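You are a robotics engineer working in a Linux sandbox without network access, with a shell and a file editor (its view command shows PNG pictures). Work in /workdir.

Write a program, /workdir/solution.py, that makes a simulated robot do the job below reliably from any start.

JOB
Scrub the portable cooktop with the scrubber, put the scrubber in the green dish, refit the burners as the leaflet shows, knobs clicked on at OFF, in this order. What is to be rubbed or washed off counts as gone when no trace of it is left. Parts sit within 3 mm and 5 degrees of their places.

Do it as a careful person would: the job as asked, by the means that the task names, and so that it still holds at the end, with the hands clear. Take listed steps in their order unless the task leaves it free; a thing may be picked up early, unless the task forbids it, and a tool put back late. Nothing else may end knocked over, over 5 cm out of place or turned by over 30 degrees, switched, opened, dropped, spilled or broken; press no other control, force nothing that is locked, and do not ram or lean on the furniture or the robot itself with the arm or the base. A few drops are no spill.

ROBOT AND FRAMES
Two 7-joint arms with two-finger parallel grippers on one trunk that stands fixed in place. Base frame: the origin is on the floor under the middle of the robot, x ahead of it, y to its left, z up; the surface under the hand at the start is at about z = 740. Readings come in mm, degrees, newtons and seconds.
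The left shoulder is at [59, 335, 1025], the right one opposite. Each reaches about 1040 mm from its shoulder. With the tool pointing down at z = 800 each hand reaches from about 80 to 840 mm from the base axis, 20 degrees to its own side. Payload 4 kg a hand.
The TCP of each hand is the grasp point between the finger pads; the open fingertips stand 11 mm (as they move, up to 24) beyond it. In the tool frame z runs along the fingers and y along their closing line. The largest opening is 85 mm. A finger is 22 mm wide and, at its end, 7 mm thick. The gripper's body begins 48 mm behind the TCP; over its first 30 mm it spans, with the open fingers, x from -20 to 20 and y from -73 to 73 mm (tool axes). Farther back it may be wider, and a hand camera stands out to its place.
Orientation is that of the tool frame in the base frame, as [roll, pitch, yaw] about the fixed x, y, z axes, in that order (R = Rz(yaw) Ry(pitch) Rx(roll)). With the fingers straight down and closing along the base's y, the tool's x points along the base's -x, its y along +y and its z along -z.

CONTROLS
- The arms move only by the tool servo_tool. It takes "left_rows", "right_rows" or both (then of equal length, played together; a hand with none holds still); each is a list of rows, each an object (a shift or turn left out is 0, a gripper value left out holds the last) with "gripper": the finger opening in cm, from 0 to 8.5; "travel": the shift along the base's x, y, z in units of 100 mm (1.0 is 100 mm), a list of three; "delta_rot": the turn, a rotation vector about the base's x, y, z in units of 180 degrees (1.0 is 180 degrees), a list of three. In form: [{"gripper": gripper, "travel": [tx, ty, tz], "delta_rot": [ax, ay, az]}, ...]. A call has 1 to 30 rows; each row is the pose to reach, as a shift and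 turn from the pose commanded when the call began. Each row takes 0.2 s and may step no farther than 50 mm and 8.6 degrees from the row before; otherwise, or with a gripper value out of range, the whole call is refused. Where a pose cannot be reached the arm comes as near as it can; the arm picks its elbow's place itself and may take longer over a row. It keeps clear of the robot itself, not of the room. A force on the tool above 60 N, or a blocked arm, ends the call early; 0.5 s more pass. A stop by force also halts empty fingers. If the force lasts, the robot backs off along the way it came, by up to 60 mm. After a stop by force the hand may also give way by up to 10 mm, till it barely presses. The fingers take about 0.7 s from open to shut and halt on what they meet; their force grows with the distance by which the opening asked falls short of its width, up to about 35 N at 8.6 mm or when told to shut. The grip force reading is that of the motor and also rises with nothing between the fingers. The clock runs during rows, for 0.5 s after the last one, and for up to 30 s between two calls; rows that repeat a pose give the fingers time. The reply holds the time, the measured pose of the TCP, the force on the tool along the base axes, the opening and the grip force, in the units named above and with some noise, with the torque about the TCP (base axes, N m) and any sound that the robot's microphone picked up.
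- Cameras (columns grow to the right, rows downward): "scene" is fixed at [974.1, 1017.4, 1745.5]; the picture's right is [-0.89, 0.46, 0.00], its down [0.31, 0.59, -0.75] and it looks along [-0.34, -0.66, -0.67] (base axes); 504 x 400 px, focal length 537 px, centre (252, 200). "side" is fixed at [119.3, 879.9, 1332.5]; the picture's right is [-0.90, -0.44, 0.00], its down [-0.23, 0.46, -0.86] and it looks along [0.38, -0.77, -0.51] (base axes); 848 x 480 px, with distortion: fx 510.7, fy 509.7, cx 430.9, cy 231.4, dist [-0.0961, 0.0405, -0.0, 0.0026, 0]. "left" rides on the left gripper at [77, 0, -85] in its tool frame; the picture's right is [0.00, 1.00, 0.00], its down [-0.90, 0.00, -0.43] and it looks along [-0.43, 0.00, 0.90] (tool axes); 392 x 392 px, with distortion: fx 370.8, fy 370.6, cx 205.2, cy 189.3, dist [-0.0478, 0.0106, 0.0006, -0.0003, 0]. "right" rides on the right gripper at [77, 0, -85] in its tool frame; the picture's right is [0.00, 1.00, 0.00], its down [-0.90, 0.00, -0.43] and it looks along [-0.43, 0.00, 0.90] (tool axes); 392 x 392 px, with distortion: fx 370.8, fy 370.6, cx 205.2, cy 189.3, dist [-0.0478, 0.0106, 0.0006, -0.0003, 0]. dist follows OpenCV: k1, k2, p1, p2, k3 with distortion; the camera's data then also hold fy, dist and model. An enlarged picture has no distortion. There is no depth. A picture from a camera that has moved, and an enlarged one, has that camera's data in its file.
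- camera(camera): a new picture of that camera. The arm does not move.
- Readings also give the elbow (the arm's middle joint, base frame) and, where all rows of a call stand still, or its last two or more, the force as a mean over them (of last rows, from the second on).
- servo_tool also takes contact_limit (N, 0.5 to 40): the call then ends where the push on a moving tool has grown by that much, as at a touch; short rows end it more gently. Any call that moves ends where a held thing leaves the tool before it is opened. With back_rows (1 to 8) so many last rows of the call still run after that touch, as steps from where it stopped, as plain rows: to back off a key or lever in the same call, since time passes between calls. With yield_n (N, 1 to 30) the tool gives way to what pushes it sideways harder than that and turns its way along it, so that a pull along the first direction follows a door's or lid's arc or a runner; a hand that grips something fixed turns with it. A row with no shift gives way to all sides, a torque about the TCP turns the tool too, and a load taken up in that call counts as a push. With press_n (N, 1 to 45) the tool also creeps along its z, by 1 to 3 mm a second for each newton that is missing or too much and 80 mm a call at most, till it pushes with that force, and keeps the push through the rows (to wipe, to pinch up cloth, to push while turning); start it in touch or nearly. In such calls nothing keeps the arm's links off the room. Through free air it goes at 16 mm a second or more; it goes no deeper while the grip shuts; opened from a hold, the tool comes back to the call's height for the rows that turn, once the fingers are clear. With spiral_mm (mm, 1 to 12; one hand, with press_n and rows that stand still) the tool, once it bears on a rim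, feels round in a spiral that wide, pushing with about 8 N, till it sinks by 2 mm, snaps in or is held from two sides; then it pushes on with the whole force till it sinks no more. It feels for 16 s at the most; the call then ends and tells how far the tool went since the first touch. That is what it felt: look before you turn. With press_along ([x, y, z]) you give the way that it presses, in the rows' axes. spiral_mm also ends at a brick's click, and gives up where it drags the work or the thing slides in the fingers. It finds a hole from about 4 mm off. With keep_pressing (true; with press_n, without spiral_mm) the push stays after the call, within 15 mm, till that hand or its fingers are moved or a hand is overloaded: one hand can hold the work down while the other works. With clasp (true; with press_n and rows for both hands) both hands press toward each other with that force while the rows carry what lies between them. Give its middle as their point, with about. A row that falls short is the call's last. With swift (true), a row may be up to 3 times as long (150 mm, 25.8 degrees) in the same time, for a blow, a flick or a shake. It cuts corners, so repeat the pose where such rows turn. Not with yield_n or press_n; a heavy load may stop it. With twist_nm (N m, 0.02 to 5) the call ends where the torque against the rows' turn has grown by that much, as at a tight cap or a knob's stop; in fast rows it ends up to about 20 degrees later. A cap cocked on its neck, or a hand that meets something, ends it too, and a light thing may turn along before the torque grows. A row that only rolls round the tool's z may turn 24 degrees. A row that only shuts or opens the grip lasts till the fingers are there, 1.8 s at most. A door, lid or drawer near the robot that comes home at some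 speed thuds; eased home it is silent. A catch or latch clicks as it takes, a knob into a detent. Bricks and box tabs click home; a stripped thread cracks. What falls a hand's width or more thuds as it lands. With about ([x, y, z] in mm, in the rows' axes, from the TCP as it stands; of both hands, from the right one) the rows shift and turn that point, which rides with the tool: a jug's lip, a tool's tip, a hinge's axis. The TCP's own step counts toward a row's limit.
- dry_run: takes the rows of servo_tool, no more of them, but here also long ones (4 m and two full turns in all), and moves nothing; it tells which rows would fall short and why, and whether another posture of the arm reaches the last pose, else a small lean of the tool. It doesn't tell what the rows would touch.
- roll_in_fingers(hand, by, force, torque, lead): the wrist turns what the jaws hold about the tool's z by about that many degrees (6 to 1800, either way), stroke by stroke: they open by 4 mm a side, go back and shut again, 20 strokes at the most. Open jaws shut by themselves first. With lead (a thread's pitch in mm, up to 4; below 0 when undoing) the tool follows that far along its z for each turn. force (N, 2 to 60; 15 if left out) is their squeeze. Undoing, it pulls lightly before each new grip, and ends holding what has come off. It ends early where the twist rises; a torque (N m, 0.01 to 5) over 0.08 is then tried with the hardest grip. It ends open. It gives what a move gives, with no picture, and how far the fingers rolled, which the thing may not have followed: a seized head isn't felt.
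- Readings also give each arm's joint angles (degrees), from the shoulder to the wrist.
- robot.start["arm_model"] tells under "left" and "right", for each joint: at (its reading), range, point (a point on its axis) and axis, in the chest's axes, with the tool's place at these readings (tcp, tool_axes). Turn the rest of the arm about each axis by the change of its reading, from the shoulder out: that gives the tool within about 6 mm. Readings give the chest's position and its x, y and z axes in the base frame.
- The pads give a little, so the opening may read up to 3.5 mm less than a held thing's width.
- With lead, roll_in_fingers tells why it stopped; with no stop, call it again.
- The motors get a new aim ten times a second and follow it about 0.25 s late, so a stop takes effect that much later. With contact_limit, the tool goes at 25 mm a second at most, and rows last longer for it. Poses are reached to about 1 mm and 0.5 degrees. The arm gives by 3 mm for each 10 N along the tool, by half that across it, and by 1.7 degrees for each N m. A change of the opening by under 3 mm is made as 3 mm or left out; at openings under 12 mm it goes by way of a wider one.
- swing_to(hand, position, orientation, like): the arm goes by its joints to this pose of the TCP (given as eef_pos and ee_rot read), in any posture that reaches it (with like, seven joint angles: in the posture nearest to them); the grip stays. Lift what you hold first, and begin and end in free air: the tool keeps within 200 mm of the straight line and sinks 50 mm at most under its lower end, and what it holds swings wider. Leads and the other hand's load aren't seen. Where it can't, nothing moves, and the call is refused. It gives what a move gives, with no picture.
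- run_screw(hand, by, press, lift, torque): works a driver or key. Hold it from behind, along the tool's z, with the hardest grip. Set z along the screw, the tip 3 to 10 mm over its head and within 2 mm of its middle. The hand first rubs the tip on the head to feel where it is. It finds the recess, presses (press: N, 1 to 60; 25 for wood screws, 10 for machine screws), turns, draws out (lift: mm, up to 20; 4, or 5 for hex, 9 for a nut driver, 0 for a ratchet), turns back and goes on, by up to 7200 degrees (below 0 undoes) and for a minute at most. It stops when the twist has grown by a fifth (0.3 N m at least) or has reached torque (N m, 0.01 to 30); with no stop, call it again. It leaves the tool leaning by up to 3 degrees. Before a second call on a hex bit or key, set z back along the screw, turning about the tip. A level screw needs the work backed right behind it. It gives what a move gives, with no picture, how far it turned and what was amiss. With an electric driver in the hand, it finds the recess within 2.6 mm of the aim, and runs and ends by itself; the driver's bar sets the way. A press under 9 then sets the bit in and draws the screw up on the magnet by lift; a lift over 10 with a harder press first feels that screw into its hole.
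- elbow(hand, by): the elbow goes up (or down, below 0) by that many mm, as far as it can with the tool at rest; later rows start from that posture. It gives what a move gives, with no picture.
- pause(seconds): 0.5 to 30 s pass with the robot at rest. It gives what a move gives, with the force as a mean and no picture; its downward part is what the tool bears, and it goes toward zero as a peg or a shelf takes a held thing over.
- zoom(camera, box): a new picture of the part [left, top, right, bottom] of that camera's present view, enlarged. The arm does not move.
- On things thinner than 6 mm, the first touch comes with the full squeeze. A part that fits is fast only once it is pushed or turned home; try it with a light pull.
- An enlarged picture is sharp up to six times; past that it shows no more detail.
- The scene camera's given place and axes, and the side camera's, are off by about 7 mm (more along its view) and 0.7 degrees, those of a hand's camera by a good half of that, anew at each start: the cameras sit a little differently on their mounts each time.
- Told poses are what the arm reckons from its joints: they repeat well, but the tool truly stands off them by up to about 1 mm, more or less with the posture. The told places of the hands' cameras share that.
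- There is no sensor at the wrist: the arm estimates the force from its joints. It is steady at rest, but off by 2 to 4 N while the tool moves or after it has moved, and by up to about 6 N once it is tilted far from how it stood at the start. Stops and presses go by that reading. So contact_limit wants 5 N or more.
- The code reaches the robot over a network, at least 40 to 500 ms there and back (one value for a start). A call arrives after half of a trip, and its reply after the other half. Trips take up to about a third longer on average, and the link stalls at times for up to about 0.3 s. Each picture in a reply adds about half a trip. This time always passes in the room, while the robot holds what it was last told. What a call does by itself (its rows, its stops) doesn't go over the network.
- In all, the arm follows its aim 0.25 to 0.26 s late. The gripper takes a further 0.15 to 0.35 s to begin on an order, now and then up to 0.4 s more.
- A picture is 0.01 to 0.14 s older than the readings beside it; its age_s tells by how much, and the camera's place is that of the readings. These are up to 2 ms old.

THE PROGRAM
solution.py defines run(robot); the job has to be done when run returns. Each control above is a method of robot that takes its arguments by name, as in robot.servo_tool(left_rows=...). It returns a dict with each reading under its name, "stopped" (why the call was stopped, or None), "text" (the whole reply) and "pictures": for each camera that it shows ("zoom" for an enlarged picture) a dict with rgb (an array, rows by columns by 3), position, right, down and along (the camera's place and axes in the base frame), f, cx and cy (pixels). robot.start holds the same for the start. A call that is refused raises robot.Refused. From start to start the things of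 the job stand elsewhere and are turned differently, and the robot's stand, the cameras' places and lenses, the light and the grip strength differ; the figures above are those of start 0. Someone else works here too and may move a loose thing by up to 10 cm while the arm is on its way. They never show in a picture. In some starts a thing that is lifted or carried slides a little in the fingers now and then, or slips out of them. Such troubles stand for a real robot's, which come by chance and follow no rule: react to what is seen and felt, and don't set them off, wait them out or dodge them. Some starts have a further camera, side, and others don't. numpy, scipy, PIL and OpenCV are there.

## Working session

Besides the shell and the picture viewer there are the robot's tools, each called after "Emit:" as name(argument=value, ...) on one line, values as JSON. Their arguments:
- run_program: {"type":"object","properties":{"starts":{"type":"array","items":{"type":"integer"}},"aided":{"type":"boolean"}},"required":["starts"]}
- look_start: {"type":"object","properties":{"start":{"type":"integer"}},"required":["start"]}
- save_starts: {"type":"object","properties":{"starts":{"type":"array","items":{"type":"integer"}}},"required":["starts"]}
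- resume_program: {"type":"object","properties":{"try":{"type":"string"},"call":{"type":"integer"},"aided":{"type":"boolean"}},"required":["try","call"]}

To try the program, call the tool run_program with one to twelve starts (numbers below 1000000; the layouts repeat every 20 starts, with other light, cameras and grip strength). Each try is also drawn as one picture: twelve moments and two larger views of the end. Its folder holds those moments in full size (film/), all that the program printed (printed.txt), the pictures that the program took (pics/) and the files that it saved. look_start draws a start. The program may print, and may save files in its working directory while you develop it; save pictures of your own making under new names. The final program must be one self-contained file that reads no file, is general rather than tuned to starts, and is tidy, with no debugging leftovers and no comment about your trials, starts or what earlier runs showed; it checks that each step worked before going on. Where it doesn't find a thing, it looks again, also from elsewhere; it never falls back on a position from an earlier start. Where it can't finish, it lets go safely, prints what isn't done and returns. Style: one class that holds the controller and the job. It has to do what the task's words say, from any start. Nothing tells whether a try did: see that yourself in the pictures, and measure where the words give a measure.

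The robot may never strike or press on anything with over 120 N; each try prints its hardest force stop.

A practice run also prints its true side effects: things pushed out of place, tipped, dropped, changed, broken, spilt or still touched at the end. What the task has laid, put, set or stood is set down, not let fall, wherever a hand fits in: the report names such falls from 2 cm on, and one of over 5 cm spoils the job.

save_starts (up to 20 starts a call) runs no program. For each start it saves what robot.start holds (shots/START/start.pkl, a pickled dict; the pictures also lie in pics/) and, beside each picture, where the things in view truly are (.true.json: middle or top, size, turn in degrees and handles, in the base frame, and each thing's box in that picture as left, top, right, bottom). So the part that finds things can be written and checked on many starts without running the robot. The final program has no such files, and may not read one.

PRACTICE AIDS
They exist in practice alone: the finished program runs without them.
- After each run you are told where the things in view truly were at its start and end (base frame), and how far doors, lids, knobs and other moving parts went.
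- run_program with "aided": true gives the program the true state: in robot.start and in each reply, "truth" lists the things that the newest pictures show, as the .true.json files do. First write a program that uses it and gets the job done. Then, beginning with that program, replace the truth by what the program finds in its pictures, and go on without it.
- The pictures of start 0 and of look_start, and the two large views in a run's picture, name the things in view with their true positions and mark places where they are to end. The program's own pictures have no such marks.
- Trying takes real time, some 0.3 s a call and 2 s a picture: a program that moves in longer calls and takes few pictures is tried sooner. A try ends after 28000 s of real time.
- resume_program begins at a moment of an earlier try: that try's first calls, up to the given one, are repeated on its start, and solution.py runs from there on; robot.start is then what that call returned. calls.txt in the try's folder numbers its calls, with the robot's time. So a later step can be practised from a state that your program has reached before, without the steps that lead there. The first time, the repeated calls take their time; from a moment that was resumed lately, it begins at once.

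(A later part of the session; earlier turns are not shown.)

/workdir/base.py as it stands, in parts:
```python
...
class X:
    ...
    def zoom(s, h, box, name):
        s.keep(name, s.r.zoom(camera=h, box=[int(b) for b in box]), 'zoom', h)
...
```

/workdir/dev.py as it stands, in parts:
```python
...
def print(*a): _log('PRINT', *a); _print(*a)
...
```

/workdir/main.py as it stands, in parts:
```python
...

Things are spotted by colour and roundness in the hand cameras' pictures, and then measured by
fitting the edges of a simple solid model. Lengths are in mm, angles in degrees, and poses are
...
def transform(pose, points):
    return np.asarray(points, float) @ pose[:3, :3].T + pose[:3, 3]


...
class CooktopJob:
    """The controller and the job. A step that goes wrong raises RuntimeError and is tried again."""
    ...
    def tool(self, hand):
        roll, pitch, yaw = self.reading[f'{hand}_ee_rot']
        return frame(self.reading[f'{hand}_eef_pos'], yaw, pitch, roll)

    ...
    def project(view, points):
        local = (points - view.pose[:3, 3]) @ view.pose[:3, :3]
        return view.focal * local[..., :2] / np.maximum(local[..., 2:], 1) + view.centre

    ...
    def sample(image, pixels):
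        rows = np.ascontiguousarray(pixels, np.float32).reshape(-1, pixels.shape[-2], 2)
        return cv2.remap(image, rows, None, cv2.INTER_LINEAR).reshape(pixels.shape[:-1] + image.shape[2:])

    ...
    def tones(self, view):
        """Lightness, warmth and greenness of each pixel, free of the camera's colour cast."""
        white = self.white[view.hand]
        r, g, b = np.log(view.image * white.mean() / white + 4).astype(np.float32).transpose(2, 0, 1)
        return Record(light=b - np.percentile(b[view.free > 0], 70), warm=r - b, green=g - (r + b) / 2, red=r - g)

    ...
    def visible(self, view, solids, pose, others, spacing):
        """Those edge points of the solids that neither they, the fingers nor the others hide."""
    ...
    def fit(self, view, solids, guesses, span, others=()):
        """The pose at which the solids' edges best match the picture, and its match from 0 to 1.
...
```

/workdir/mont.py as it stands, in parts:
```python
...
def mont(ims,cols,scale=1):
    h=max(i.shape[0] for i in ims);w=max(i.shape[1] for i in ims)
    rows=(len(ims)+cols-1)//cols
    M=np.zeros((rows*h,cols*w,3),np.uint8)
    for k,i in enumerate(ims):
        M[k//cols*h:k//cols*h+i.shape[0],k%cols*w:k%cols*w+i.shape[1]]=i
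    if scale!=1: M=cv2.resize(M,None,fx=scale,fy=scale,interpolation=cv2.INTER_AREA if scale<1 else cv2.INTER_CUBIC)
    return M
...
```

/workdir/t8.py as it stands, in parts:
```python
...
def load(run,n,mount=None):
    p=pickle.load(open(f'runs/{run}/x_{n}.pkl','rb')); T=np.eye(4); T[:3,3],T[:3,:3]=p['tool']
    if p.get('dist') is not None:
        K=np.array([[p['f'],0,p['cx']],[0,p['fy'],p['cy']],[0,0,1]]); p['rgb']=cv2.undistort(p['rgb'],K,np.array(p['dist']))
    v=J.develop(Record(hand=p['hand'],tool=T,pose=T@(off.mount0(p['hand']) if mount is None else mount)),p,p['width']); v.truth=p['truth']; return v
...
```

```bash
cd /workdir && cat > lg.sh <<'E'
#!/bin/bash
# compact view of a run's log: lg.sh run [from to]
d=$(ls -d runs/$1* | head -1)
sed -E 's/\["stopped in row ([0-9]+) \((left|right) hand\): the force on the tool changed.*/TOUCH\1/; s/play<//; s/, /,/g; s/ q \[[-0-9,]*\]//' $d/log.txt | grep -v -E ' zoom |^    loose' | cut -c1-${W:-200} | awk -v a=${2:-0} -v b=${3:-99999} '/^#/{n=substr($1,2)+0} n>=a && n<=b'
E
chmod +x lg.sh; ./lg.sh 010 93 | grep -E 'fit|LOWER|press|PRINT|jaws' | cut -c1-170
```

```text
#93 170.3 jaws<release r 1 [682.8,-221.1,790.0] [-179.8,-0.6,15.0] F [-0.4,0.3,1.3] w 35.6 
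    fit measure confirm [683.3,-220.8,749.0,0.0,0.0,-166.7] d [-0.5,-0.1,0.4,0.0,0.0,-1.7] match 0.69
    fit measure take [594.0,-170.1,744.2,0.0,0.0,-150.0] d [-0.7,0.1,2.2,0.0,0.0,0.0] match 0.81
#105 192.5 jaws<take r 1 [593.8,-170.3,776.0] [179.8,0.2,29.8] F [-1.8,0.6,1.3] w 40.0 
    fit measure_grip line_up [595.5,-0.3,849.6,-0.2,0.1,-165.2] d [-0.2,-0.0,0.4,0.0,-0.0,0.0] match 0.82
    fit measure_grip line_up [595.8,-0.2,849.7,-0.2,1.2,-165.2] d [-0.5,0.0,0.5,-0.0,1.1,-0.0] match 0.83
    fit measure_site line_up [595.5,-0.1,802.7,0.0,0.0,-0.3] d [0.1,0.5,-0.3,0.0,0.0,0.0] match 0.86
    LOWER small head 0.7 [0.7,0.3,0.7,-0.1,0.1,0.1]
#112 203.6 jaws<release r 1 [595.6,-0.8,843.0] [179.8,0.1,14.8] F [-1.2,0.2,2.1] w 54.0 
    fit measure confirm [595.8,-0.6,811.4,0.0,0.0,-165.3] d [-0.2,0.5,0.7,0.0,0.0,-0.0] match 0.86
    fit measure take [575.0,496.7,744.1,0.0,0.0,-165.0] d [-0.5,0.1,2.1,0.0,0.0,0.0] match 0.8
#126 229.5 jaws<take l 1 [575.2,496.4,774.8] [-179.8,0.2,14.9] F [-0.1,-2.1,-0.3] w 51.2 
    fit measure_grip line_up [596.2,199.1,849.0,0.0,0.2,165.0] d [-0.1,0.2,-0.0,-0.0,0.1,0.0] match 0.79
    fit measure_grip line_up [596.4,199.0,849.1,-0.0,0.7,165.0] d [-0.3,0.2,0.1,-0.0,0.6,-0.0] match 0.79
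    fit measure_site line_up [595.9,200.7,802.3,0.0,0.0,-0.3] d [-0.4,1.3,-0.7,0.0,0.0,0.0] match 0.79
    LOWER large head 0.9 [0.7,-0.3,0.9,-0.0,-0.2,0.3]
#133 240.4 jaws<release l 1 [596.5,200.6,841.6] [-180.0,-0.1,-15.0] F [-1.5,-1.3,-0.4] w 66.4 
    fit measure confirm [596.8,200.6,811.1,0.0,0.0,164.7] d [-0.9,-0.1,0.8,0.0,0.0,0.0] match 0.83
    fit measure take [578.4,401.7,744.1,0.0,0.0,180.0] d [-1.1,0.1,2.1,0.0,0.0,0.0] match 0.87
#145 258.5 jaws<take l 1 [578.1,401.5,770.5] [-180.0,0.0,0.2] F [-0.1,-0.9,0.2] w 56.0 
    fit measure_grip line_up [596.6,199.9,864.0,-0.3,0.2,164.6] d [-0.1,0.2,-0.9,-0.0,0.3,-0.0] match 0.65
    fit measure_grip line_up [596.8,199.8,864.3,-0.3,0.6,164.6] d [-0.4,0.2,-0.6,-0.0,0.7,-0.0] match 0.66
    fit measure_site line_up [595.8,200.5,802.3,0.0,0.0,-0.3] d [-0.5,1.1,-0.7,0.0,0.0,0.0] match 0.83
    LOWER large cap 0.6 [0.1,-0.1,0.6,-0.1,0.1,-0.1]
#152 270.4 jaws<release l 1 [596.0,200.5,853.9] [179.9,0.4,-15.4] F [-1.0,-1.8,-0.2] w 70.0 
    fit measure confirm [596.2,200.6,827.0,0.0,0.0,164.7] d [-0.4,-0.2,0.7,0.0,0.0,0.0] match 0.88
    fit measure take [591.9,-247.0,744.4,0.0,0.0,-165.0] d [-1.0,-0.1,2.4,0.0,0.0,0.0] match 0.85
#166 290.7 jaws<take r 1 [592.1,-246.8,773.0] [-179.9,-0.1,14.9] F [0.0,-0.1,0.2] w 43.6 
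    fit measure_grip line_up [595.8,-0.6,864.8,-0.1,0.2,-165.1] d [-0.0,0.0,-0.1,-0.0,0.1,-0.0] match 0.65
    fit measure_grip line_up [595.9,-0.5,865.0,-0.1,0.4,-165.1] d [-0.2,0.0,0.0,-0.0,0.3,0.0] match 0.65
    fit measure_site line_up [595.6,-0.1,802.5,0.0,0.0,-0.3] d [0.3,0.5,-0.5,0.0,0.0,0.0] match 0.87
    LOWER small cap 1.2 [0.7,0.0,1.2,0.0,-0.2,0.2]
#173 301.3 jaws<release r 1 [596.2,-0.1,856.0] [180.0,-0.1,14.9] F [0.2,0.1,1.0] w 58.4 
    fit measure confirm [596.0,-0.4,827.4,0.0,0.0,-165.3] d [-0.3,0.3,0.9,0.0,0.0,-0.0] match 0.87
    fit measure take [474.6,-220.3,744.6,0.0,0.0,-135.1] d [-0.8,0.2,2.6,0.0,0.0,0.0] match 0.7
#185 319.2 jaws<take r 1 [505.5,-189.5,805.0] [-179.9,0.3,44.8] F [-0.2,0.9,0.6] w 6.0 
    fit measure_grip line_up [595.1,-0.3,841.1,0.1,0.1,-45.4] d [-0.5,-0.1,0.3,0.0,0.0,-0.0] match 0.67
    fit measure_grip line_up [595.1,-0.3,841.0,0.1,0.1,-45.4] d [-0.5,-0.1,0.2,0.0,0.0,-0.0] match 0.67
    fit measure_site line_up [596.9,-1.3,802.1,0.0,0.0,-0.3] d [1.6,-0.6,-0.9,0.0,0.0,0.0] match 0.86
    LOWER support 1.4 [0.1,0.4,1.5,-0.1,-0.1,-0.1]
#192 330.6 jaws<release r 1 [565.6,29.9,864.4] [179.9,0.2,134.9] F [-0.1,0.1,1.0] w 20.0 
    fit measure confirm [597.1,-0.9,802.4,0.0,0.0,-45.2] d [-0.1,0.4,0.3,0.0,0.0,0.1] match 0.64
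    fit measure take [457.7,442.3,744.3,0.0,0.0,-133.0] d [-0.8,0.6,2.3,0.0,0.0,-0.0] match 0.72
#206 356.3 jaws<take l 1 [487.3,474.2,804.8] [-179.9,0.0,46.9] F [-1.8,-1.4,2.2] w 6.0 
    fit measure_grip line_up [596.6,199.2,841.4,-0.1,-0.1,-135.5] d [-0.0,0.2,0.3,-0.0,-0.1,0.0] match 0.6
    fit measure_grip line_up [596.5,199.1,841.3,-0.1,-0.5,-135.5] d [0.1,0.2,0.3,-0.0,-0.5,0.0] match 0.59
    fit measure_site line_up [594.7,199.6,802.1,0.0,0.0,-0.3] d [-1.5,0.2,-0.9,0.0,0.0,0.0] match 0.8
    LOWER support 1.6 [0.7,-0.4,1.6,0.1,0.1,0.3]
#213 366.7 jaws<release l 1 [625.7,230.9,864.0] [-180.0,-0.1,45.0] F [-0.6,-1.6,0.3] w 20.0 
    fit measure confirm [594.6,199.8,802.6,0.0,0.0,-135.1] d [-0.1,-0.2,0.6,0.0,0.0,0.2] match 0.55
    fit measure take [668.6,367.6,744.1,0.0,0.0,-62.2] d [1.1,0.1,2.1,0.0,0.0,-0.4] match 0.71
#225 388.1 jaws<take l 1 [668.4,367.4,785.8] [180.0,0.0,-61.9] F [0.1,-1.8,2.0] w 12.0 
    fit measure_grip line_up [466.4,244.5,844.0,0.1,0.1,-0.3] d [0.1,-0.1,0.0,-0.0,0.1,0.0] match 0.83
    fit measure_grip line_up [466.4,244.5,844.1,0.1,0.2,-0.3] d [0.1,-0.1,0.1,-0.0,0.2,0.0] match 0.84
    fit measure_site line_up [466.1,245.5,803.0,0.0,0.0,-0.3] d [0.1,0.6,-0.0,0.0,0.0,0.0] match 0.91
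    LOWER knob 2.0 [-0.2,0.2,2.0,-0.1,-0.2,-0.0]
#232 400.7 press<refit l 10 [466.0,245.6,847.8] [179.9,-0.3,-0.3] F [-6.6,0.9,24.1] w 12.0 ['heard: snap']
#233 402.4 jaws<release l 1 [466.0,245.6,847.8] [179.9,-0.3,-0.3] F [-0.5,-1.0,0.1] w 26.0 
    fit measure confirm [465.9,245.6,806.2,0.0,0.0,-0.3] d [-0.1,0.1,0.2,0.0,0.0,-0.0] match 0.78
    fit measure take [658.2,494.4,744.0,0.0,0.0,-33.1] d [0.8,-0.3,2.0,0.0,0.0,-0.2] match 0.78
#245 423.4 jaws<take l 1 [657.9,494.1,785.3] [179.9,0.1,-32.9] F [0.0,-2.8,0.6] w 12.0 
    fit measure_grip line_up [465.5,-44.3,843.5,0.1,0.2,-0.3] d [0.6,-0.2,0.6,0.0,0.2,0.0] match 0.84
    fit measure_grip line_up [465.5,-44.3,843.5,0.1,0.2,-0.3] d [0.6,-0.2,0.6,-0.0,0.2,0.0] match 0.84
    fit measure_site line_up [465.5,-44.1,802.9,0.0,0.0,-0.3] d [0.9,1.0,-0.1,0.0,0.0,0.0] match 0.9
    LOWER knob 1.9 [0.8,-0.5,1.9,0.1,0.2,-0.0]
#252 438.9 press<refit l 10 [465.7,-44.4,847.3] [179.9,-0.2,-0.3] F [-6.2,2.7,25.3] w 12.0 ['heard: snap']
#253 440.5 jaws<release l 1 [465.6,-44.3,847.3] [179.9,-0.1,-0.3] F [-1.5,-1.6,0.7] w 26.0 
    fit measure confirm [466.0,-44.5,806.6,0.0,0.0,-0.4] d [0.5,-0.5,0.7,0.0,0.0,-0.1] match 0.73
PRINT The job is done.
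```

View /workdir/runs/010_start0/pics/078_zoom.png

```text
The path /workdir/runs/010_start0/pics/078_zoom.png does not exist. Please provide a valid path.
```

```bash
cd /workdir && ls runs/010_start0/pics | head -30; cat mont.py; cat t8.py; cat runs/010_start0/calls.txt | sed -n 70,80p | cut -c1-200
```

```text
000_left.json
000_left.png
000_right.json
000_right.png
000_scene.json
000_scene.png
000_side.json
000_side.png
006_zoom.json
006_zoom.png
010_zoom.json
010_zoom.png
014_zoom.json
014_zoom.png
017_zoom.json
017_zoom.png
022_zoom.json
022_zoom.png
026_zoom.json
026_zoom.png
030_zoom.json
030_zoom.png
037_zoom.json
037_zoom.png
040_zoom.json
040_zoom.png
045_zoom.json
045_zoom.png
049_zoom.json
049_zoom.png
import cv2,numpy as np,sys
def mont(ims,cols,scale=1):
    h=max(i.shape[0] for i in ims);w=max(i.shape[1] for i in ims)
    rows=(len(ims)+cols-1)//cols
    M=np.zeros((rows*h,cols*w,3),np.uint8)
    for k,i in enumerate(ims):
        M[k//cols*h:k//cols*h+i.shape[0],k%cols*w:k%cols*w+i.shape[1]]=i
    if scale!=1: M=cv2.resize(M,None,fx=scale,fy=scale,interpolation=cv2.INTER_AREA if scale<1 else cv2.INTER_CUBIC)
    return M
if __name__=='__main__':
    out,cols,scale=sys.argv[1],int(sys.argv[2]),float(sys.argv[3])
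    ims=[]
    for f in sys.argv[4:]:
        i=cv2.imread(f); cv2.putText(i,'/'.join(f.split('/')[-3::2])[-28:],(3,12),0,0.4,(0,255,255),1); ims.append(i)
    cv2.imwrite(out,mont(ims,cols,scale))
import pickle,time,glob
from main import *
import off
class FakeRobot: start=pickle.load(open('shots/0/start.pkl','rb'))
J=CooktopJob(FakeRobot)
def load(run,n,mount=None):
    p=pickle.load(open(f'runs/{run}/x_{n}.pkl','rb')); T=np.eye(4); T[:3,3],T[:3,:3]=p['tool']
    if p.get('dist') is not None:
        K=np.array([[p['f'],0,p['cx']],[0,p['fy'],p['cy']],[0,0,1]]); p['rgb']=cv2.undistort(p['rgb'],K,np.array(p['dist']))
    v=J.develop(Record(hand=p['hand'],tool=T,pose=T@(off.mount0(p['hand']) if mount is None else mount)),p,p['width']); v.truth=p['truth']; return v
if __name__=='__main__':
    J.cooktop=off.cook(load('005_start0','c0').truth)
    for h,n in (('left','c0'),('right','c20')):
        v=load('005_start0',n); J.white[h]=np.median(J.sample(v.image,J.project(v,transform(J.cooktop@frame((0,100*SIDE[h],0)),edges([disc(48,6,6.1)],3.)[0]))),0)
    for run,n in [('005_start0',f'c{i}') for i in range(0,24)]+[('007_start0',a+'_c') for a in ('lh','sh','sc','lc','sul','sur','kn0','kn1')]+[('006_start0','sb_pre_c')]:
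        v=load(run,n); J.loose=[]; t=time.time(); J.scan(v)
        print(n,[(q.name,round(float(q.score),2),int(min([apart(q.pose,P) for P in off.truth(v.truth,q.name)]+[999]))) for q in J.loose],round(time.time()-t,1))
70 136.8 s servo_tool
71 137.9 s pause
72 138.0 s zoom
73 140.1 s servo_tool
74 141.2 s pause
75 141.4 s zoom
76 144.3 s servo_tool
77 145.4 s pause
78 145.6 s zoom
79 148.4 s servo_tool
80 149.6 s pause
```

Emit:
run_program(starts=[101,102,103,104])

```text
start 101: the program ran to its end; ended at 281 s after 153 calls; force stops 0; side effects: none; picture: runs/011_start101/film.png
truly, at the start (base frame, mm): scrubber middle [504.0, -355.0, 766.0], turned -13.0 degrees; portable cooktop middle [459.0, 66.0, 783.0], turned -91.0 degrees; green dish top [506.0, -216.0, 749.0], turned -92.0 degrees; large burner head middle [444.0, 440.0, 755.0], turned -90.0 degrees; large burner cap middle [444.0, 345.0, 752.0], turned -90.0 degrees; pan support middle [325.0, 390.0, 771.0], turned -90.0 degrees; small burner head middle [426.0, -228.0, 755.0], turned -91.0 degrees; small burner cap middle [424.0, -323.0, 752.0], turned -91.0 degrees; pan support middle [306.0, -276.0, 771.0], turned -91.0 degrees; burner knob middle [558.0, 557.0, 754.0], turned -89.0 degrees; burner knob middle [515.0, 371.0, 758.0], turned -65.0 degrees; green dish middle [506.0, -216.0, 752.0], turned -92.0 degrees; scrubber tray middle [393.0, -278.0, 745.0], turned -91.0 degrees; knob tray middle [412.0, 390.0, 745.0], turned -90.0 degrees; portable cooktop leaflet middle [755.0, 74.0, 873.0], turned -92.0 degrees
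truly, at the end (base frame, mm): scrubber middle [504.0, -357.0, 766.0], turned -13.0 degrees; portable cooktop middle [459.0, 66.0, 783.0], turned -91.0 degrees; green dish top [506.0, -216.0, 749.0], turned -92.0 degrees; large burner head middle [444.0, 440.0, 755.0], turned -90.0 degrees; large burner cap middle [444.0, 345.0, 752.0], turned -90.0 degrees; pan support middle [325.0, 390.0, 771.0], turned -90.0 degrees; small burner head middle [426.0, -228.0, 755.0], turned -91.0 degrees; small burner cap middle [424.0, -323.0, 752.0], turned -91.0 degrees; pan support middle [306.0, -276.0, 771.0], turned -91.0 degrees; burner knob middle [558.0, 557.0, 754.0], turned -89.0 degrees; burner knob middle [515.0, 371.0, 758.0], turned -65.0 degrees; knob tray middle [412.0, 390.0, 745.0], turned -90.0 degrees; scrubber tray middle [393.0, -278.0, 745.0], turned -91.0 degrees; green dish middle [506.0, -216.0, 752.0], turned -92.0 degrees
put the scrubber in the dish: the scrubber did not come down on the floor of the dish
put the scrubber in the dish: the scrubber did not come down on the floor of the dish
put the scrubber in the dish: the scrubber did not come down on the floor of the dish
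put the scrubber in the dish: the scrubber did not come down on the floor of the dish
put the scrubber in the dish: the scrubber did not come down on the floor of the dish
put the scrubber in the dish: the scrubber did not come down on the floor of the dish
Not done: put the scrubber in the dish; fit the small head on the small burner; fit the large head on the large burner; fit the large cap on the large burner; fit the small cap on the small burner; fit the support on the small burner; fit the support on the large burner; fit the knob on the large stem; fit the knob on the small stem

start 102: the program crashed; ended at 387 s after 232 calls; force stops 0; side effects: hob small knob is still touched; picture: runs/011_start102/film.png
truly, at the start (base frame, mm): scrubber middle [601.0, -293.0, 766.0], turned -143.0 degrees; portable cooktop middle [447.0, 113.0, 783.0], turned -94.0 degrees; green dish top [581.0, -160.0, 749.0], turned -87.0 degrees; large burner head middle [494.0, 490.0, 755.0], turned -90.0 degrees; large burner cap middle [494.0, 395.0, 752.0], turned -90.0 degrees; pan support middle [375.0, 440.0, 771.0], turned -90.0 degrees; small burner head middle [494.0, -170.0, 755.0], turned -87.0 degrees; small burner cap middle [499.0, -265.0, 752.0], turned -87.0 degrees; pan support middle [378.0, -226.0, 771.0], turned -87.0 degrees; burner knob middle [557.0, 525.0, 758.0], turned 74.0 degrees; burner knob middle [597.0, 418.0, 758.0], turned 95.0 degrees; green dish middle [581.0, -160.0, 752.0], turned -87.0 degrees; scrubber tray middle [465.0, -222.0, 745.0], turned -87.0 degrees; portable cooktop leaflet middle [769.0, 58.0, 873.0], turned -89.0 degrees
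truly, at the end (base frame, mm): scrubber middle [581.0, -160.0, 771.0], turned -75.0 degrees; portable cooktop middle [447.0, 113.0, 783.0], turned -94.0 degrees; large burner head middle [488.0, 210.0, 822.0], turned -124.0 degrees; large burner cap middle [489.0, 210.0, 835.0], turned -124.0 degrees; pan support middle [488.0, 210.0, 830.0], turned -94.0 degrees; small burner head middle [474.0, 11.0, 822.0], turned -91.0 degrees; small burner cap middle [473.0, 11.0, 835.0], turned -91.0 degrees; pan support middle [473.0, 10.0, 830.0], turned -94.0 degrees; burner knob middle [557.0, 525.0, 758.0], turned 74.0 degrees; burner knob middle [597.0, 418.0, 758.0], turned 95.0 degrees; knob tray middle [462.0, 440.0, 745.0], turned -90.0 degrees; ginger tin middle [562.0, 482.0, 534.0], turned -115.0 degrees; spice tray middle [672.0, 410.0, 500.0], turned -90.0 degrees; scrubber tray middle [465.0, -222.0, 745.0], turned -87.0 degrees; portable cooktop leaflet middle [769.0, 58.0, 873.0], turned -89.0 degrees; green dish middle [581.0, -160.0, 752.0], turned -87.0 degrees
Traceback (most recent call last):
  File "solution.py", line 958, in run
    try: CooktopJob(rec).run()
         ~~~~~~~~~~~~~~~~~~~^^
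  File "solution.py", line 909, in run
    while steps and self.attempt(*steps[0]):
                    ~~~~~~~~~~~~^^^^^^^^^^^
  File "solution.py", line 888, in attempt
    step(*arguments)
    ~~~~^^^^^^^^^^^^
  File "solution.py", line 870, in refit
    self.take(name, [self.cooktop @ place @ seat for seat in seats])
    ~~~~~~~~~^^^^^^^^^^^^^^^^^^^^^^^^^^^^^^^^^^^^^^^^^^^^^^^^^^^^^^^
  File "solution.py", line 698, in take
    self.loose.remove(thing)
    ~~~~~~~~~~~~~~~~~^^^^^^^
ValueError: The truth value of an array with more than one element is ambiguous. Use a.any() or a.all()

start 103: the program ran to its end; ended at 366 s after 188 calls; force stops 0; side effects: none; picture: runs/011_start103/film.png
truly, at the start (base frame, mm): scrubber middle [536.0, -392.0, 766.0], turned -50.0 degrees; portable cooktop middle [379.0, 12.0, 783.0], turned 89.0 degrees; green dish top [523.0, -273.0, 749.0], turned -94.0 degrees; large burner head middle [430.0, 400.0, 755.0], turned -94.0 degrees; large burner cap middle [424.0, 305.0, 752.0], turned -94.0 degrees; pan support middle [308.0, 358.0, 771.0], turned -94.0 degrees; small burner head middle [434.0, -271.0, 755.0], turned -94.0 degrees; small burner cap middle [427.0, -366.0, 752.0], turned -94.0 degrees; pan support middle [312.0, -312.0, 771.0], turned -94.0 degrees; burner knob middle [541.0, 415.0, 758.0], turned 143.0 degrees; burner knob middle [507.0, 334.0, 758.0], turned -135.0 degrees; green dish middle [523.0, -273.0, 752.0], turned -94.0 degrees; scrubber tray middle [399.0, -319.0, 745.0], turned -94.0 degrees; portable cooktop leaflet middle [754.0, 45.0, 873.0], turned -101.0 degrees; knob tray middle [395.0, 352.0, 745.0], turned -94.0 degrees
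truly, at the end (base frame, mm): scrubber middle [512.0, -276.0, 771.0], turned -77.0 degrees; portable cooktop middle [379.0, 12.0, 783.0], turned 89.0 degrees; green dish top [523.0, -273.0, 749.0], turned -94.0 degrees; large burner head middle [430.0, 400.0, 755.0], turned -94.0 degrees; large burner cap middle [424.0, 305.0, 752.0], turned -94.0 degrees; pan support middle [308.0, 358.0, 771.0], turned -94.0 degrees; small burner head middle [434.0, -271.0, 755.0], turned -94.0 degrees; small burner cap middle [427.0, -366.0, 752.0], turned -94.0 degrees; pan support middle [312.0, -312.0, 771.0], turned -94.0 degrees; burner knob middle [541.0, 415.0, 758.0], turned 143.0 degrees; burner knob middle [507.0, 334.0, 758.0], turned -135.0 degrees; green dish middle [523.0, -273.0, 752.0], turned -94.0 degrees; scrubber tray middle [399.0, -319.0, 745.0], turned -94.0 degrees; knob tray middle [395.0, 352.0, 745.0], turned -94.0 degrees
put the scrubber in the dish: the scrubber did not come down on the floor of the dish
put the scrubber in the dish: the scrubber did not come down on the floor of the dish
put the scrubber in the dish: the scrubber does not sit as it should
put the scrubber in the dish: the scrubber did not come down on the floor of the dish
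put the scrubber in the dish: the scrubber did not come down on the floor of the dish
put the scrubber in the dish: the scrubber did not come down on the floor of the dish
Not done: put the scrubber in the dish; fit the small head on the small burner; fit the large head on the large burner; fit the large cap on the large burner; fit the small cap on the small burner; fit the support on the small burner; fit the support on the large burner; fit the knob on the large stem; fit the knob on the small stem

start 104: the program ran to its end; ended at 346 s after 171 calls; force stops 0; side effects: none; picture: runs/011_start104/film.png
truly, at the start (base frame, mm): scrubber middle [551.0, -380.0, 762.0], turned -97.0 degrees; portable cooktop middle [447.0, 112.0, 783.0], turned -87.0 degrees; green dish top [582.0, -165.0, 749.0], turned -90.0 degrees; large burner head middle [494.0, 490.0, 755.0], turned -90.0 degrees; large burner cap middle [494.0, 395.0, 752.0], turned -90.0 degrees; pan support middle [375.0, 440.0, 771.0], turned -90.0 degrees; small burner head middle [494.0, -170.0, 755.0], turned -90.0 degrees; small burner cap middle [511.0, -250.0, 752.0], turned -117.0 degrees; pan support middle [375.0, -220.0, 771.0], turned -90.0 degrees; burner knob middle [526.0, 625.0, 754.0], turned 123.0 degrees; burner knob middle [607.0, 414.0, 758.0], turned 142.0 degrees; scrubber tray middle [462.0, -220.0, 745.0], turned -90.0 degrees; green dish middle [582.0, -165.0, 752.0], turned -90.0 degrees
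truly, at the end (base frame, mm): scrubber middle [551.0, -379.0, 762.0], turned -97.0 degrees; portable cooktop middle [447.0, 112.0, 783.0], turned -87.0 degrees; green dish top [582.0, -165.0, 749.0], turned -90.0 degrees; large burner head middle [494.0, 490.0, 755.0], turned -90.0 degrees; large burner cap middle [494.0, 395.0, 752.0], turned -90.0 degrees; pan support middle [375.0, 440.0, 771.0], turned -90.0 degrees; small burner head middle [494.0, -170.0, 755.0], turned -90.0 degrees; small burner cap middle [511.0, -250.0, 752.0], turned -117.0 degrees; pan support middle [375.0, -220.0, 771.0], turned -90.0 degrees; burner knob middle [526.0, 625.0, 754.0], turned 123.0 degrees; burner knob middle [607.0, 414.0, 758.0], turned 142.0 degrees; knob tray middle [462.0, 440.0, 745.0], turned -90.0 degrees; scrubber tray middle [462.0, -220.0, 745.0], turned -90.0 degrees; green dish middle [582.0, -165.0, 752.0], turned -90.0 degrees
put the scrubber in the dish: the scrubber did not come down on the floor of the dish
put the scrubber in the dish: the scrubber did not come down on the floor of the dish
put the scrubber in the dish: the scrubber did not come down on the floor of the dish
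put the scrubber in the dish: the scrubber did not come down on the floor of the dish
put the scrubber in the dish: the scrubber did not come down on the floor of the dish
put the scrubber in the dish: the scrubber did not come down on the floor of the dish
Not done: put the scrubber in the dish; fit the small head on the small burner; fit the large head on the large burner; fit the large cap on the large burner; fit the small cap on the small burner; fit the support on the small burner; fit the support on the large burner; fit the knob on the large stem; fit the knob on the small stem
```

```bash
cd /workdir; W=190 ./lg.sh 011_start101 43 112 | grep -v 'fit stains'; python - <<'E'
import json,glob
print(open(sorted(glob.glob('runs/011_start101/pics/*zoom.json'))[0]).read()[:600])
E
```

```text
#43 79.1 travel<take r 14 [504.4,-355.4,907.7] [-179.9,-0.1,75.5] F [1.4,1.1,-0.1] w 85.2 
#46 84.2 travel<take r 1 [504.3,-355.3,907.5] [-179.9,-0.1,76.3] F [0.9,0.4,0.9] w 44.4 
#47 85.4 move<take r 3 [504.2,-356.0,822.9] [-179.8,-0.1,76.2] F [0.6,0.5,-0.3] w 44.4 
    fit measure take [504.0,-355.0,744.1,0.0,0.0,-103.0] d [-0.2,-0.2,2.1,0.0,0.0,0.8] match 0.63
#50 90.0 move<take r 8 [504.0,-355.3,783.5] [-179.9,0.0,77.2] F [2.1,0.2,0.5] w 44.4 
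#51 91.9 jaws<take r 1 [504.1,-355.3,783.9] [-179.9,0.0,77.2] F [2.2,-0.3,0.2] w 22.0 
#52 93.1 move<take r 3 [504.2,-354.8,804.6] [-179.9,0.0,77.2] F [2.1,0.3,-2.3] w 22.0 
#53 97.9 travel<look_down r 15 [372.0,84.0,993.3] [180.0,-25.5,60.1] F [0.5,-1.2,-0.6] w 22.0 
#56 101.1 travel<look_down r 4 [387.1,-10.8,993.0] [179.9,-25.6,90.1] F [1.7,1.4,-1.6] w 22.0 
    STAINS 1966 (array([-145., -24.,   0.]),array([-74., 62.,  0.]))
#59 106.5 travel<rub r 13 [342.8,32.4,881.3] [180.0,0.1,-0.9] F [1.0,1.5,-1.1] w 22.0 
    fit measure_grip rub [342.9,32.3,841.4,0.0,-0.1,179.2] d [-0.3,-0.2,0.9,-0.0,0.0,-0.0] match 0.68
    fit measure_grip rub [341.1,32.2,841.3,0.0,-21.1,179.2] d [1.6,-0.1,0.7,-0.0,-21.0,0.0] match 0.65
#62 109.4 move<lower r 2 [342.2,30.8,857.2] [180.0,0.1,-0.9] F [1.3,1.1,1.1] w 22.0 
#63 111.6 move<lower r 7 [342.3,31.3,843.1] [180.0,0.1,-0.9] F [2.4,-0.2,0.6] w 22.0 TOUCH7
    LOWER scrubber 0.5 [-0.3,-0.1,0.5,0.0,0.1,-0.2]
#64 112.8 rub<scrub r 3 [342.8,31.8,842.9] [-179.9,0.1,-0.8] F [-0.1,-3.5,16.3] w 22.0 
#65 117.4 rub<scrub r 20 [385.4,103.2,843.0] [-179.4,-0.2,-0.8] F [1.5,6.0,14.4] w 22.0 
#66 122.0 rub<scrub r 20 [426.4,106.0,842.7] [-179.8,-0.1,-0.8] F [1.0,-5.5,13.5] w 22.0 
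#67 126.6 rub<scrub r 20 [385.8,97.7,842.8] [-179.9,0.0,-0.9] F [-1.1,-6.6,16.2] w 22.0 
#68 131.2 rub<scrub r 20 [344.8,37.1,842.8] [-179.3,-0.3,-0.8] F [1.6,5.8,13.5] w 22.0 
#69 132.4 move<rise r 3 [342.8,31.4,873.0] [-179.9,0.0,-0.8] F [0.6,0.3,-2.2] w 22.0 
#70 135.5 travel<look_down r 11 [372.2,84.8,993.0] [179.4,-25.7,60.2] F [1.1,0.5,-3.8] w 22.0 
#73 138.7 travel<look_down r 4 [387.5,-10.2,993.3] [179.6,-25.6,90.4] F [1.7,1.8,-0.6] w 22.0 
    STAINS 0 
#76 142.4 travel<look_down r 7 [489.8,-244.2,981.9] [-179.8,-25.2,60.0] F [0.7,0.6,-1.2] w 22.0 
#79 148.5 travel<look_down r 6 [420.7,-191.1,1169.1] [-180.0,-25.2,60.1] F [1.3,0.3,-1.0] w 22.0 
#82 154.0 travel<line_up r 10 [507.8,-216.3,823.9] [179.7,-0.1,14.9] F [1.0,-0.9,0.9] w 22.0 
    fit measure_grip line_up [507.5,-216.6,782.4,0.3,-0.5,-165.1] d [0.3,0.0,-2.3,0.0,-0.5,-0.0] match 0.67
    fit measure_grip line_up [505.7,-217.1,781.9,0.3,-21.0,-165.2] d [2.2,0.1,-2.9,0.0,-21.0,-0.0] match 0.7
    fit measure_site line_up [506.4,-215.8,743.9,0.0,0.0,0.0] d [-2.0,0.0,1.9,0.0,0.0,0.0] match 0.57
#85 157.2 move<lower r 3 [493.8,-220.1,804.7] [180.0,-20.8,14.8] F [1.3,-1.1,-0.9] w 22.0 
#86 158.7 move<lower r 7 [493.4,-219.8,797.0] [180.0,-20.6,14.8] F [1.3,-0.4,0.1] w 22.0 TOUCH5
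    LOWER scrubber 7.8 [-0.3,-0.6,7.7,-0.1,0.3,-0.2]
PRINT put the scrubber in the dish: the scrubber did not come down on the floor of the dish
#87 160.7 move<rise r 7 [493.3,-219.1,932.7] [-180.0,-20.8,14.8] F [1.3,1.7,-1.8] w 22.0 
#88 162.8 travel<look_down r 6 [491.9,-244.5,982.8] [179.7,-25.7,60.2] F [2.1,0.1,-2.5] w 22.0 
#91 168.9 travel<look_down r 6 [421.6,-190.6,1169.7] [179.7,-25.6,60.1] F [1.7,0.0,-2.8] w 22.0 
#94 174.6 travel<line_up r 10 [497.1,-221.5,825.2] [179.9,-21.1,15.2] F [0.3,1.3,-1.0] w 22.0 
    fit measure_grip line_up [509.9,-217.8,784.9,0.1,-0.1,-164.8] d [0.0,0.0,-0.0,0.0,-0.1,-0.0] match 0.67
    fit measure_grip line_up [509.9,-217.8,784.9,0.1,-0.1,-164.8] d [0.0,0.0,-0.0,0.0,-0.1,0.0] match 0.67
    fit measure_site line_up [506.8,-215.9,744.3,0.0,0.0,0.0] d [-3.0,1.2,2.3,0.0,0.0,0.0] match 0.54
#97 177.5 move<lower r 2 [493.6,-219.5,804.5] [179.9,-21.0,15.2] F [2.3,-1.1,-1.5] w 22.0 
#98 179.1 move<lower r 7 [493.7,-219.7,797.2] [179.9,-21.0,15.2] F [2.3,1.1,0.5] w 22.0 TOUCH5
    LOWER scrubber 7.6 [-0.2,-0.3,7.6,-0.1,0.0,0.2]
PRINT put the scrubber in the dish: the scrubber did not come down on the floor of the dish
#99 181.1 move<rise r 7 [493.8,-219.2,933.7] [179.9,-21.0,15.2] F [0.4,0.5,-3.5] w 22.0 
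#100 183.2 travel<look_down r 6 [493.1,-245.4,982.1] [-179.8,-25.6,59.8] F [0.9,0.4,-1.5] w 22.0 
#103 188.8 travel<look_down r 6 [421.4,-191.6,1169.8] [-180.0,-25.5,59.9] F [2.7,-0.6,-2.2] w 22.0 
#106 194.5 travel<line_up r 10 [494.6,-219.5,825.7] [-179.8,-21.2,15.0] F [2.2,0.3,-1.5] w 22.0 
    fit measure_grip line_up [507.5,-215.8,781.8,-0.2,-0.2,-164.8] d [0.3,0.0,-3.6,0.0,-0.2,-0.0] match 0.68
    fit measure_grip line_up [507.5,-215.8,781.7,-0.2,-0.2,-164.8] d [0.3,0.0,-3.7,0.0,-0.3,-0.0] match 0.68
    fit measure_site line_up [506.9,-215.8,744.3,0.0,0.0,0.0] d [-0.8,0.3,2.3,0.0,0.0,0.0] match 0.49
#109 197.4 move<lower r 2 [494.0,-219.2,807.9] [-179.8,-21.1,15.0] F [0.8,0.5,0.1] w 22.0 
#110 199.1 move<lower r 7 [494.3,-219.4,800.8] [-179.9,-21.1,15.1] F [0.7,-1.6,1.5] w 22.0 TOUCH5
    LOWER scrubber 7.6 [0.1,-0.0,7.5,0.0,0.2,0.1]
PRINT put the scrubber in the dish: the scrubber did not come down on the floor of the dish
#111 201.1 move<rise r 7 [493.7,-219.4,933.0] [-179.9,-21.1,15.1] F [0.9,-0.2,-1.8] w 22.0 
#112 203.1 travel<look_down r 6 [491.2,-244.1,981.4] [-180.0,-25.5,60.1] F [1.7,1.2,-1.5] w 22.0 
{"position": [480.3, 59.7, 1279.8], "right": [-0.0021, -1.0, 0.0027], "down": [-1.0, 0.002, -0.0038], "along": [0.0038, -0.0027, -1.0], "f": 361.3, "cx": 205.0, "cy": 189.3, "age_s": 0.029}
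```

```bash
cd /workdir && cat > rp.py <<'E'
"""offline access to recorded runs"""
import pickle, glob, copy, sys, os, importlib.util, io, contextlib
import numpy as np, cv2
from types import SimpleNamespace as Record
def folder(run): return sorted(glob.glob(f'runs/{run}*'))[0]
def snapshots(run):
    d = folder(run)
    if os.path.exists(d + '/snap.pkl'): return pickle.load(open(d + '/snap.pkl', 'rb'))
    st, calls = pickle.load(open(d + '/rec.pkl', 'rb'))
    pics = iter(sorted(glob.glob(d + '/pics/*_zoom.png')))
    spec = importlib.util.spec_from_file_location('sol', d + '/solution.py'); m = importlib.util.module_from_spec(spec); spec.loader.exec_module(m)
    class R:
        class Refused(Exception): pass
        start = st; n = 0
        def __getattr__(s, name):
            def call(**kw):
                nm, k, r = calls[R.n]; R.n += 1
                assert nm == name
                if isinstance(r, str): raise R.Refused(r)
                if name == 'zoom': r = copy.deepcopy(r); r['pictures']['zoom']['rgb'] = cv2.imread(next(pics))[..., ::-1]
                return r
            return call
    snaps = []
    f = m.CooktopJob.develop
    def develop(self, view, picture, width):
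        snaps.append(dict(n=R.n, who=sys._getframe(2).f_code.co_name + '<' + sys._getframe(3).f_code.co_name, view=copy.deepcopy(vars(view)), width=width, picture={k: v for k, v in picture.items() if k != 'rgb'},
                          state=copy.deepcopy({k: v for k, v in vars(self).items() if k not in ('robot', 'reading')})))
        return f(self, view, picture, width)
    m.CooktopJob.develop = develop
    try:
        with contextlib.redirect_stdout(io.StringIO()): m.CooktopJob(R()).run()
    except Exception as e: print('replay ended', repr(e)[:80])
    pickle.dump(snaps, open(d + '/snap.pkl', 'wb'))
    return snaps
def views(run, M, want=None):
    """yield (snap, job, view)"""
    d = folder(run); pics = sorted(glob.glob(d + '/pics/*_zoom.png'))
    st = pickle.load(open(d + '/rec.pkl', 'rb'))[0]
    for s, p in zip(snapshots(run), pics):
        if want and not want(s): continue
        J = M.CooktopJob(Record(start=st)); vars(J).update(copy.deepcopy(s['state']))
        s['file'] = p
        v = J.develop(Record(**s['view']), dict(s['picture'], rgb=cv2.imread(p)[..., ::-1]), s['width'])
        v.raw = cv2.imread(p)
        yield s, J, v
def one(run, M, n): return next(views(run, M, lambda s: s['n'] == n))
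def draw(J, v, M, items, k=2, gamma=.7):
    im = cv2.resize((255 * (v.raw / 255.) ** gamma).astype(np.uint8), None, fx=k, fy=k, interpolation=cv2.INTER_CUBIC)
    for shape, pose, col in items:
        o = J.visible(v, shape, pose, (), 2.)
        for p in J.project(v, M.transform(pose, o[0])):
            x, y = ((p + .5) * k - .5).round().astype(int)
            if 0 <= x < im.shape[1] and 0 <= y < im.shape[0]: cv2.circle(im, (x, y), 1, col, -1)
    return im
if __name__ == '__main__':
    for r in sys.argv[1:]: print(r, len(snapshots(r)))
E
(python rp.py 010 011_start101 011_start104 & python rp.py 011_start102 011_start103; wait)
cat > a1.py <<'E'
import main as M, rp, cv2, numpy as np
from mont import mont
ims=[]
for run,n in (('011_start101',78),('011_start101',61),('011_start101',84),('011_start101',96)):
    s,J,v=rp.one(run,M,n)
    ims.append(rp.draw(J,v,M,[(M.SCRUBBER,v.tool@J.held.grip,(0,255,0))]))
cv2.imwrite('v/a.png',mont(ims,2,.7))
E
python a1.py
```

```text
replay ended ValueError('The truth value of an array with more than one element is ambiguous.
011_start102 52
011_start103 46
010 57
011_start101 37
011_start104 43
```

View /workdir/v/a.png

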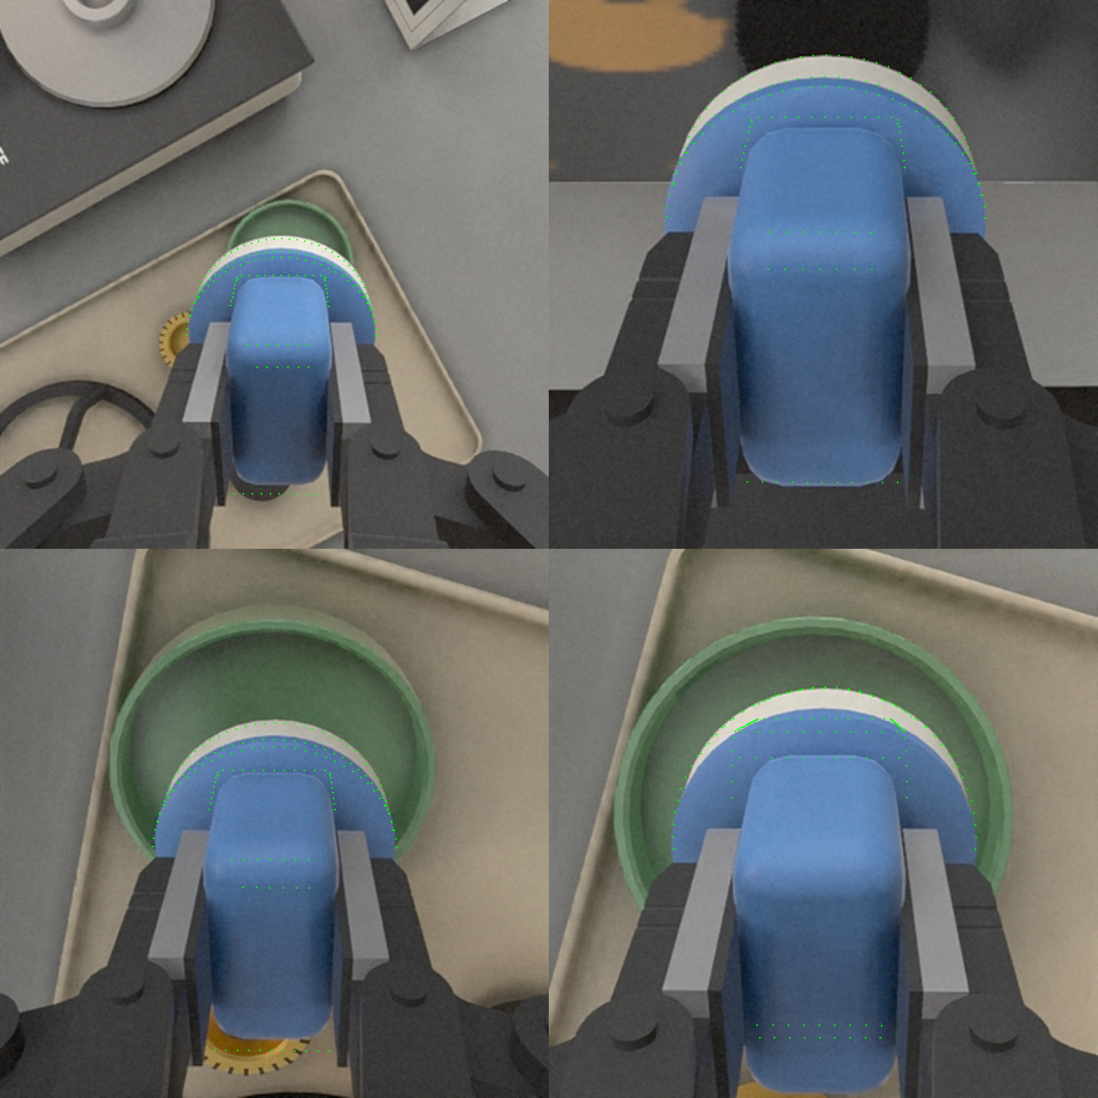

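```bash
cd /workdir && cat > a2.py <<'E'
import main as M, rp, cv2, numpy as np, sys
from mont import mont
ims=[]
for run in sys.argv[1:]:
  for s,J,v in rp.views(run,M,lambda s:'stains' in s['who']):
    f=J.fit(v,M.COOKTOP,[J.cooktop],(4,4,2,0,0,1))
    u,w=np.mgrid[0:-180:-.8,130:-130:-.8]
    px=J.project(v,M.transform(f.pose,np.stack([u,w,0*u],-1)))
    im=J.sample(v.raw,px); im=(255*(im/255.)**.6).astype(np.uint8)
    warm=J.sample(J.tones(v).warm,px)
    ims.append(np.vstack([im,cv2.cvtColor(np.clip(128+warm*400,0,255).astype(np.uint8),cv2.COLOR_GRAY2BGR)]))
cv2.imwrite('v/a.png',mont(ims,4,1))
E
python a2.py 010 011_start101 011_start103
```

```text
(no output)
```

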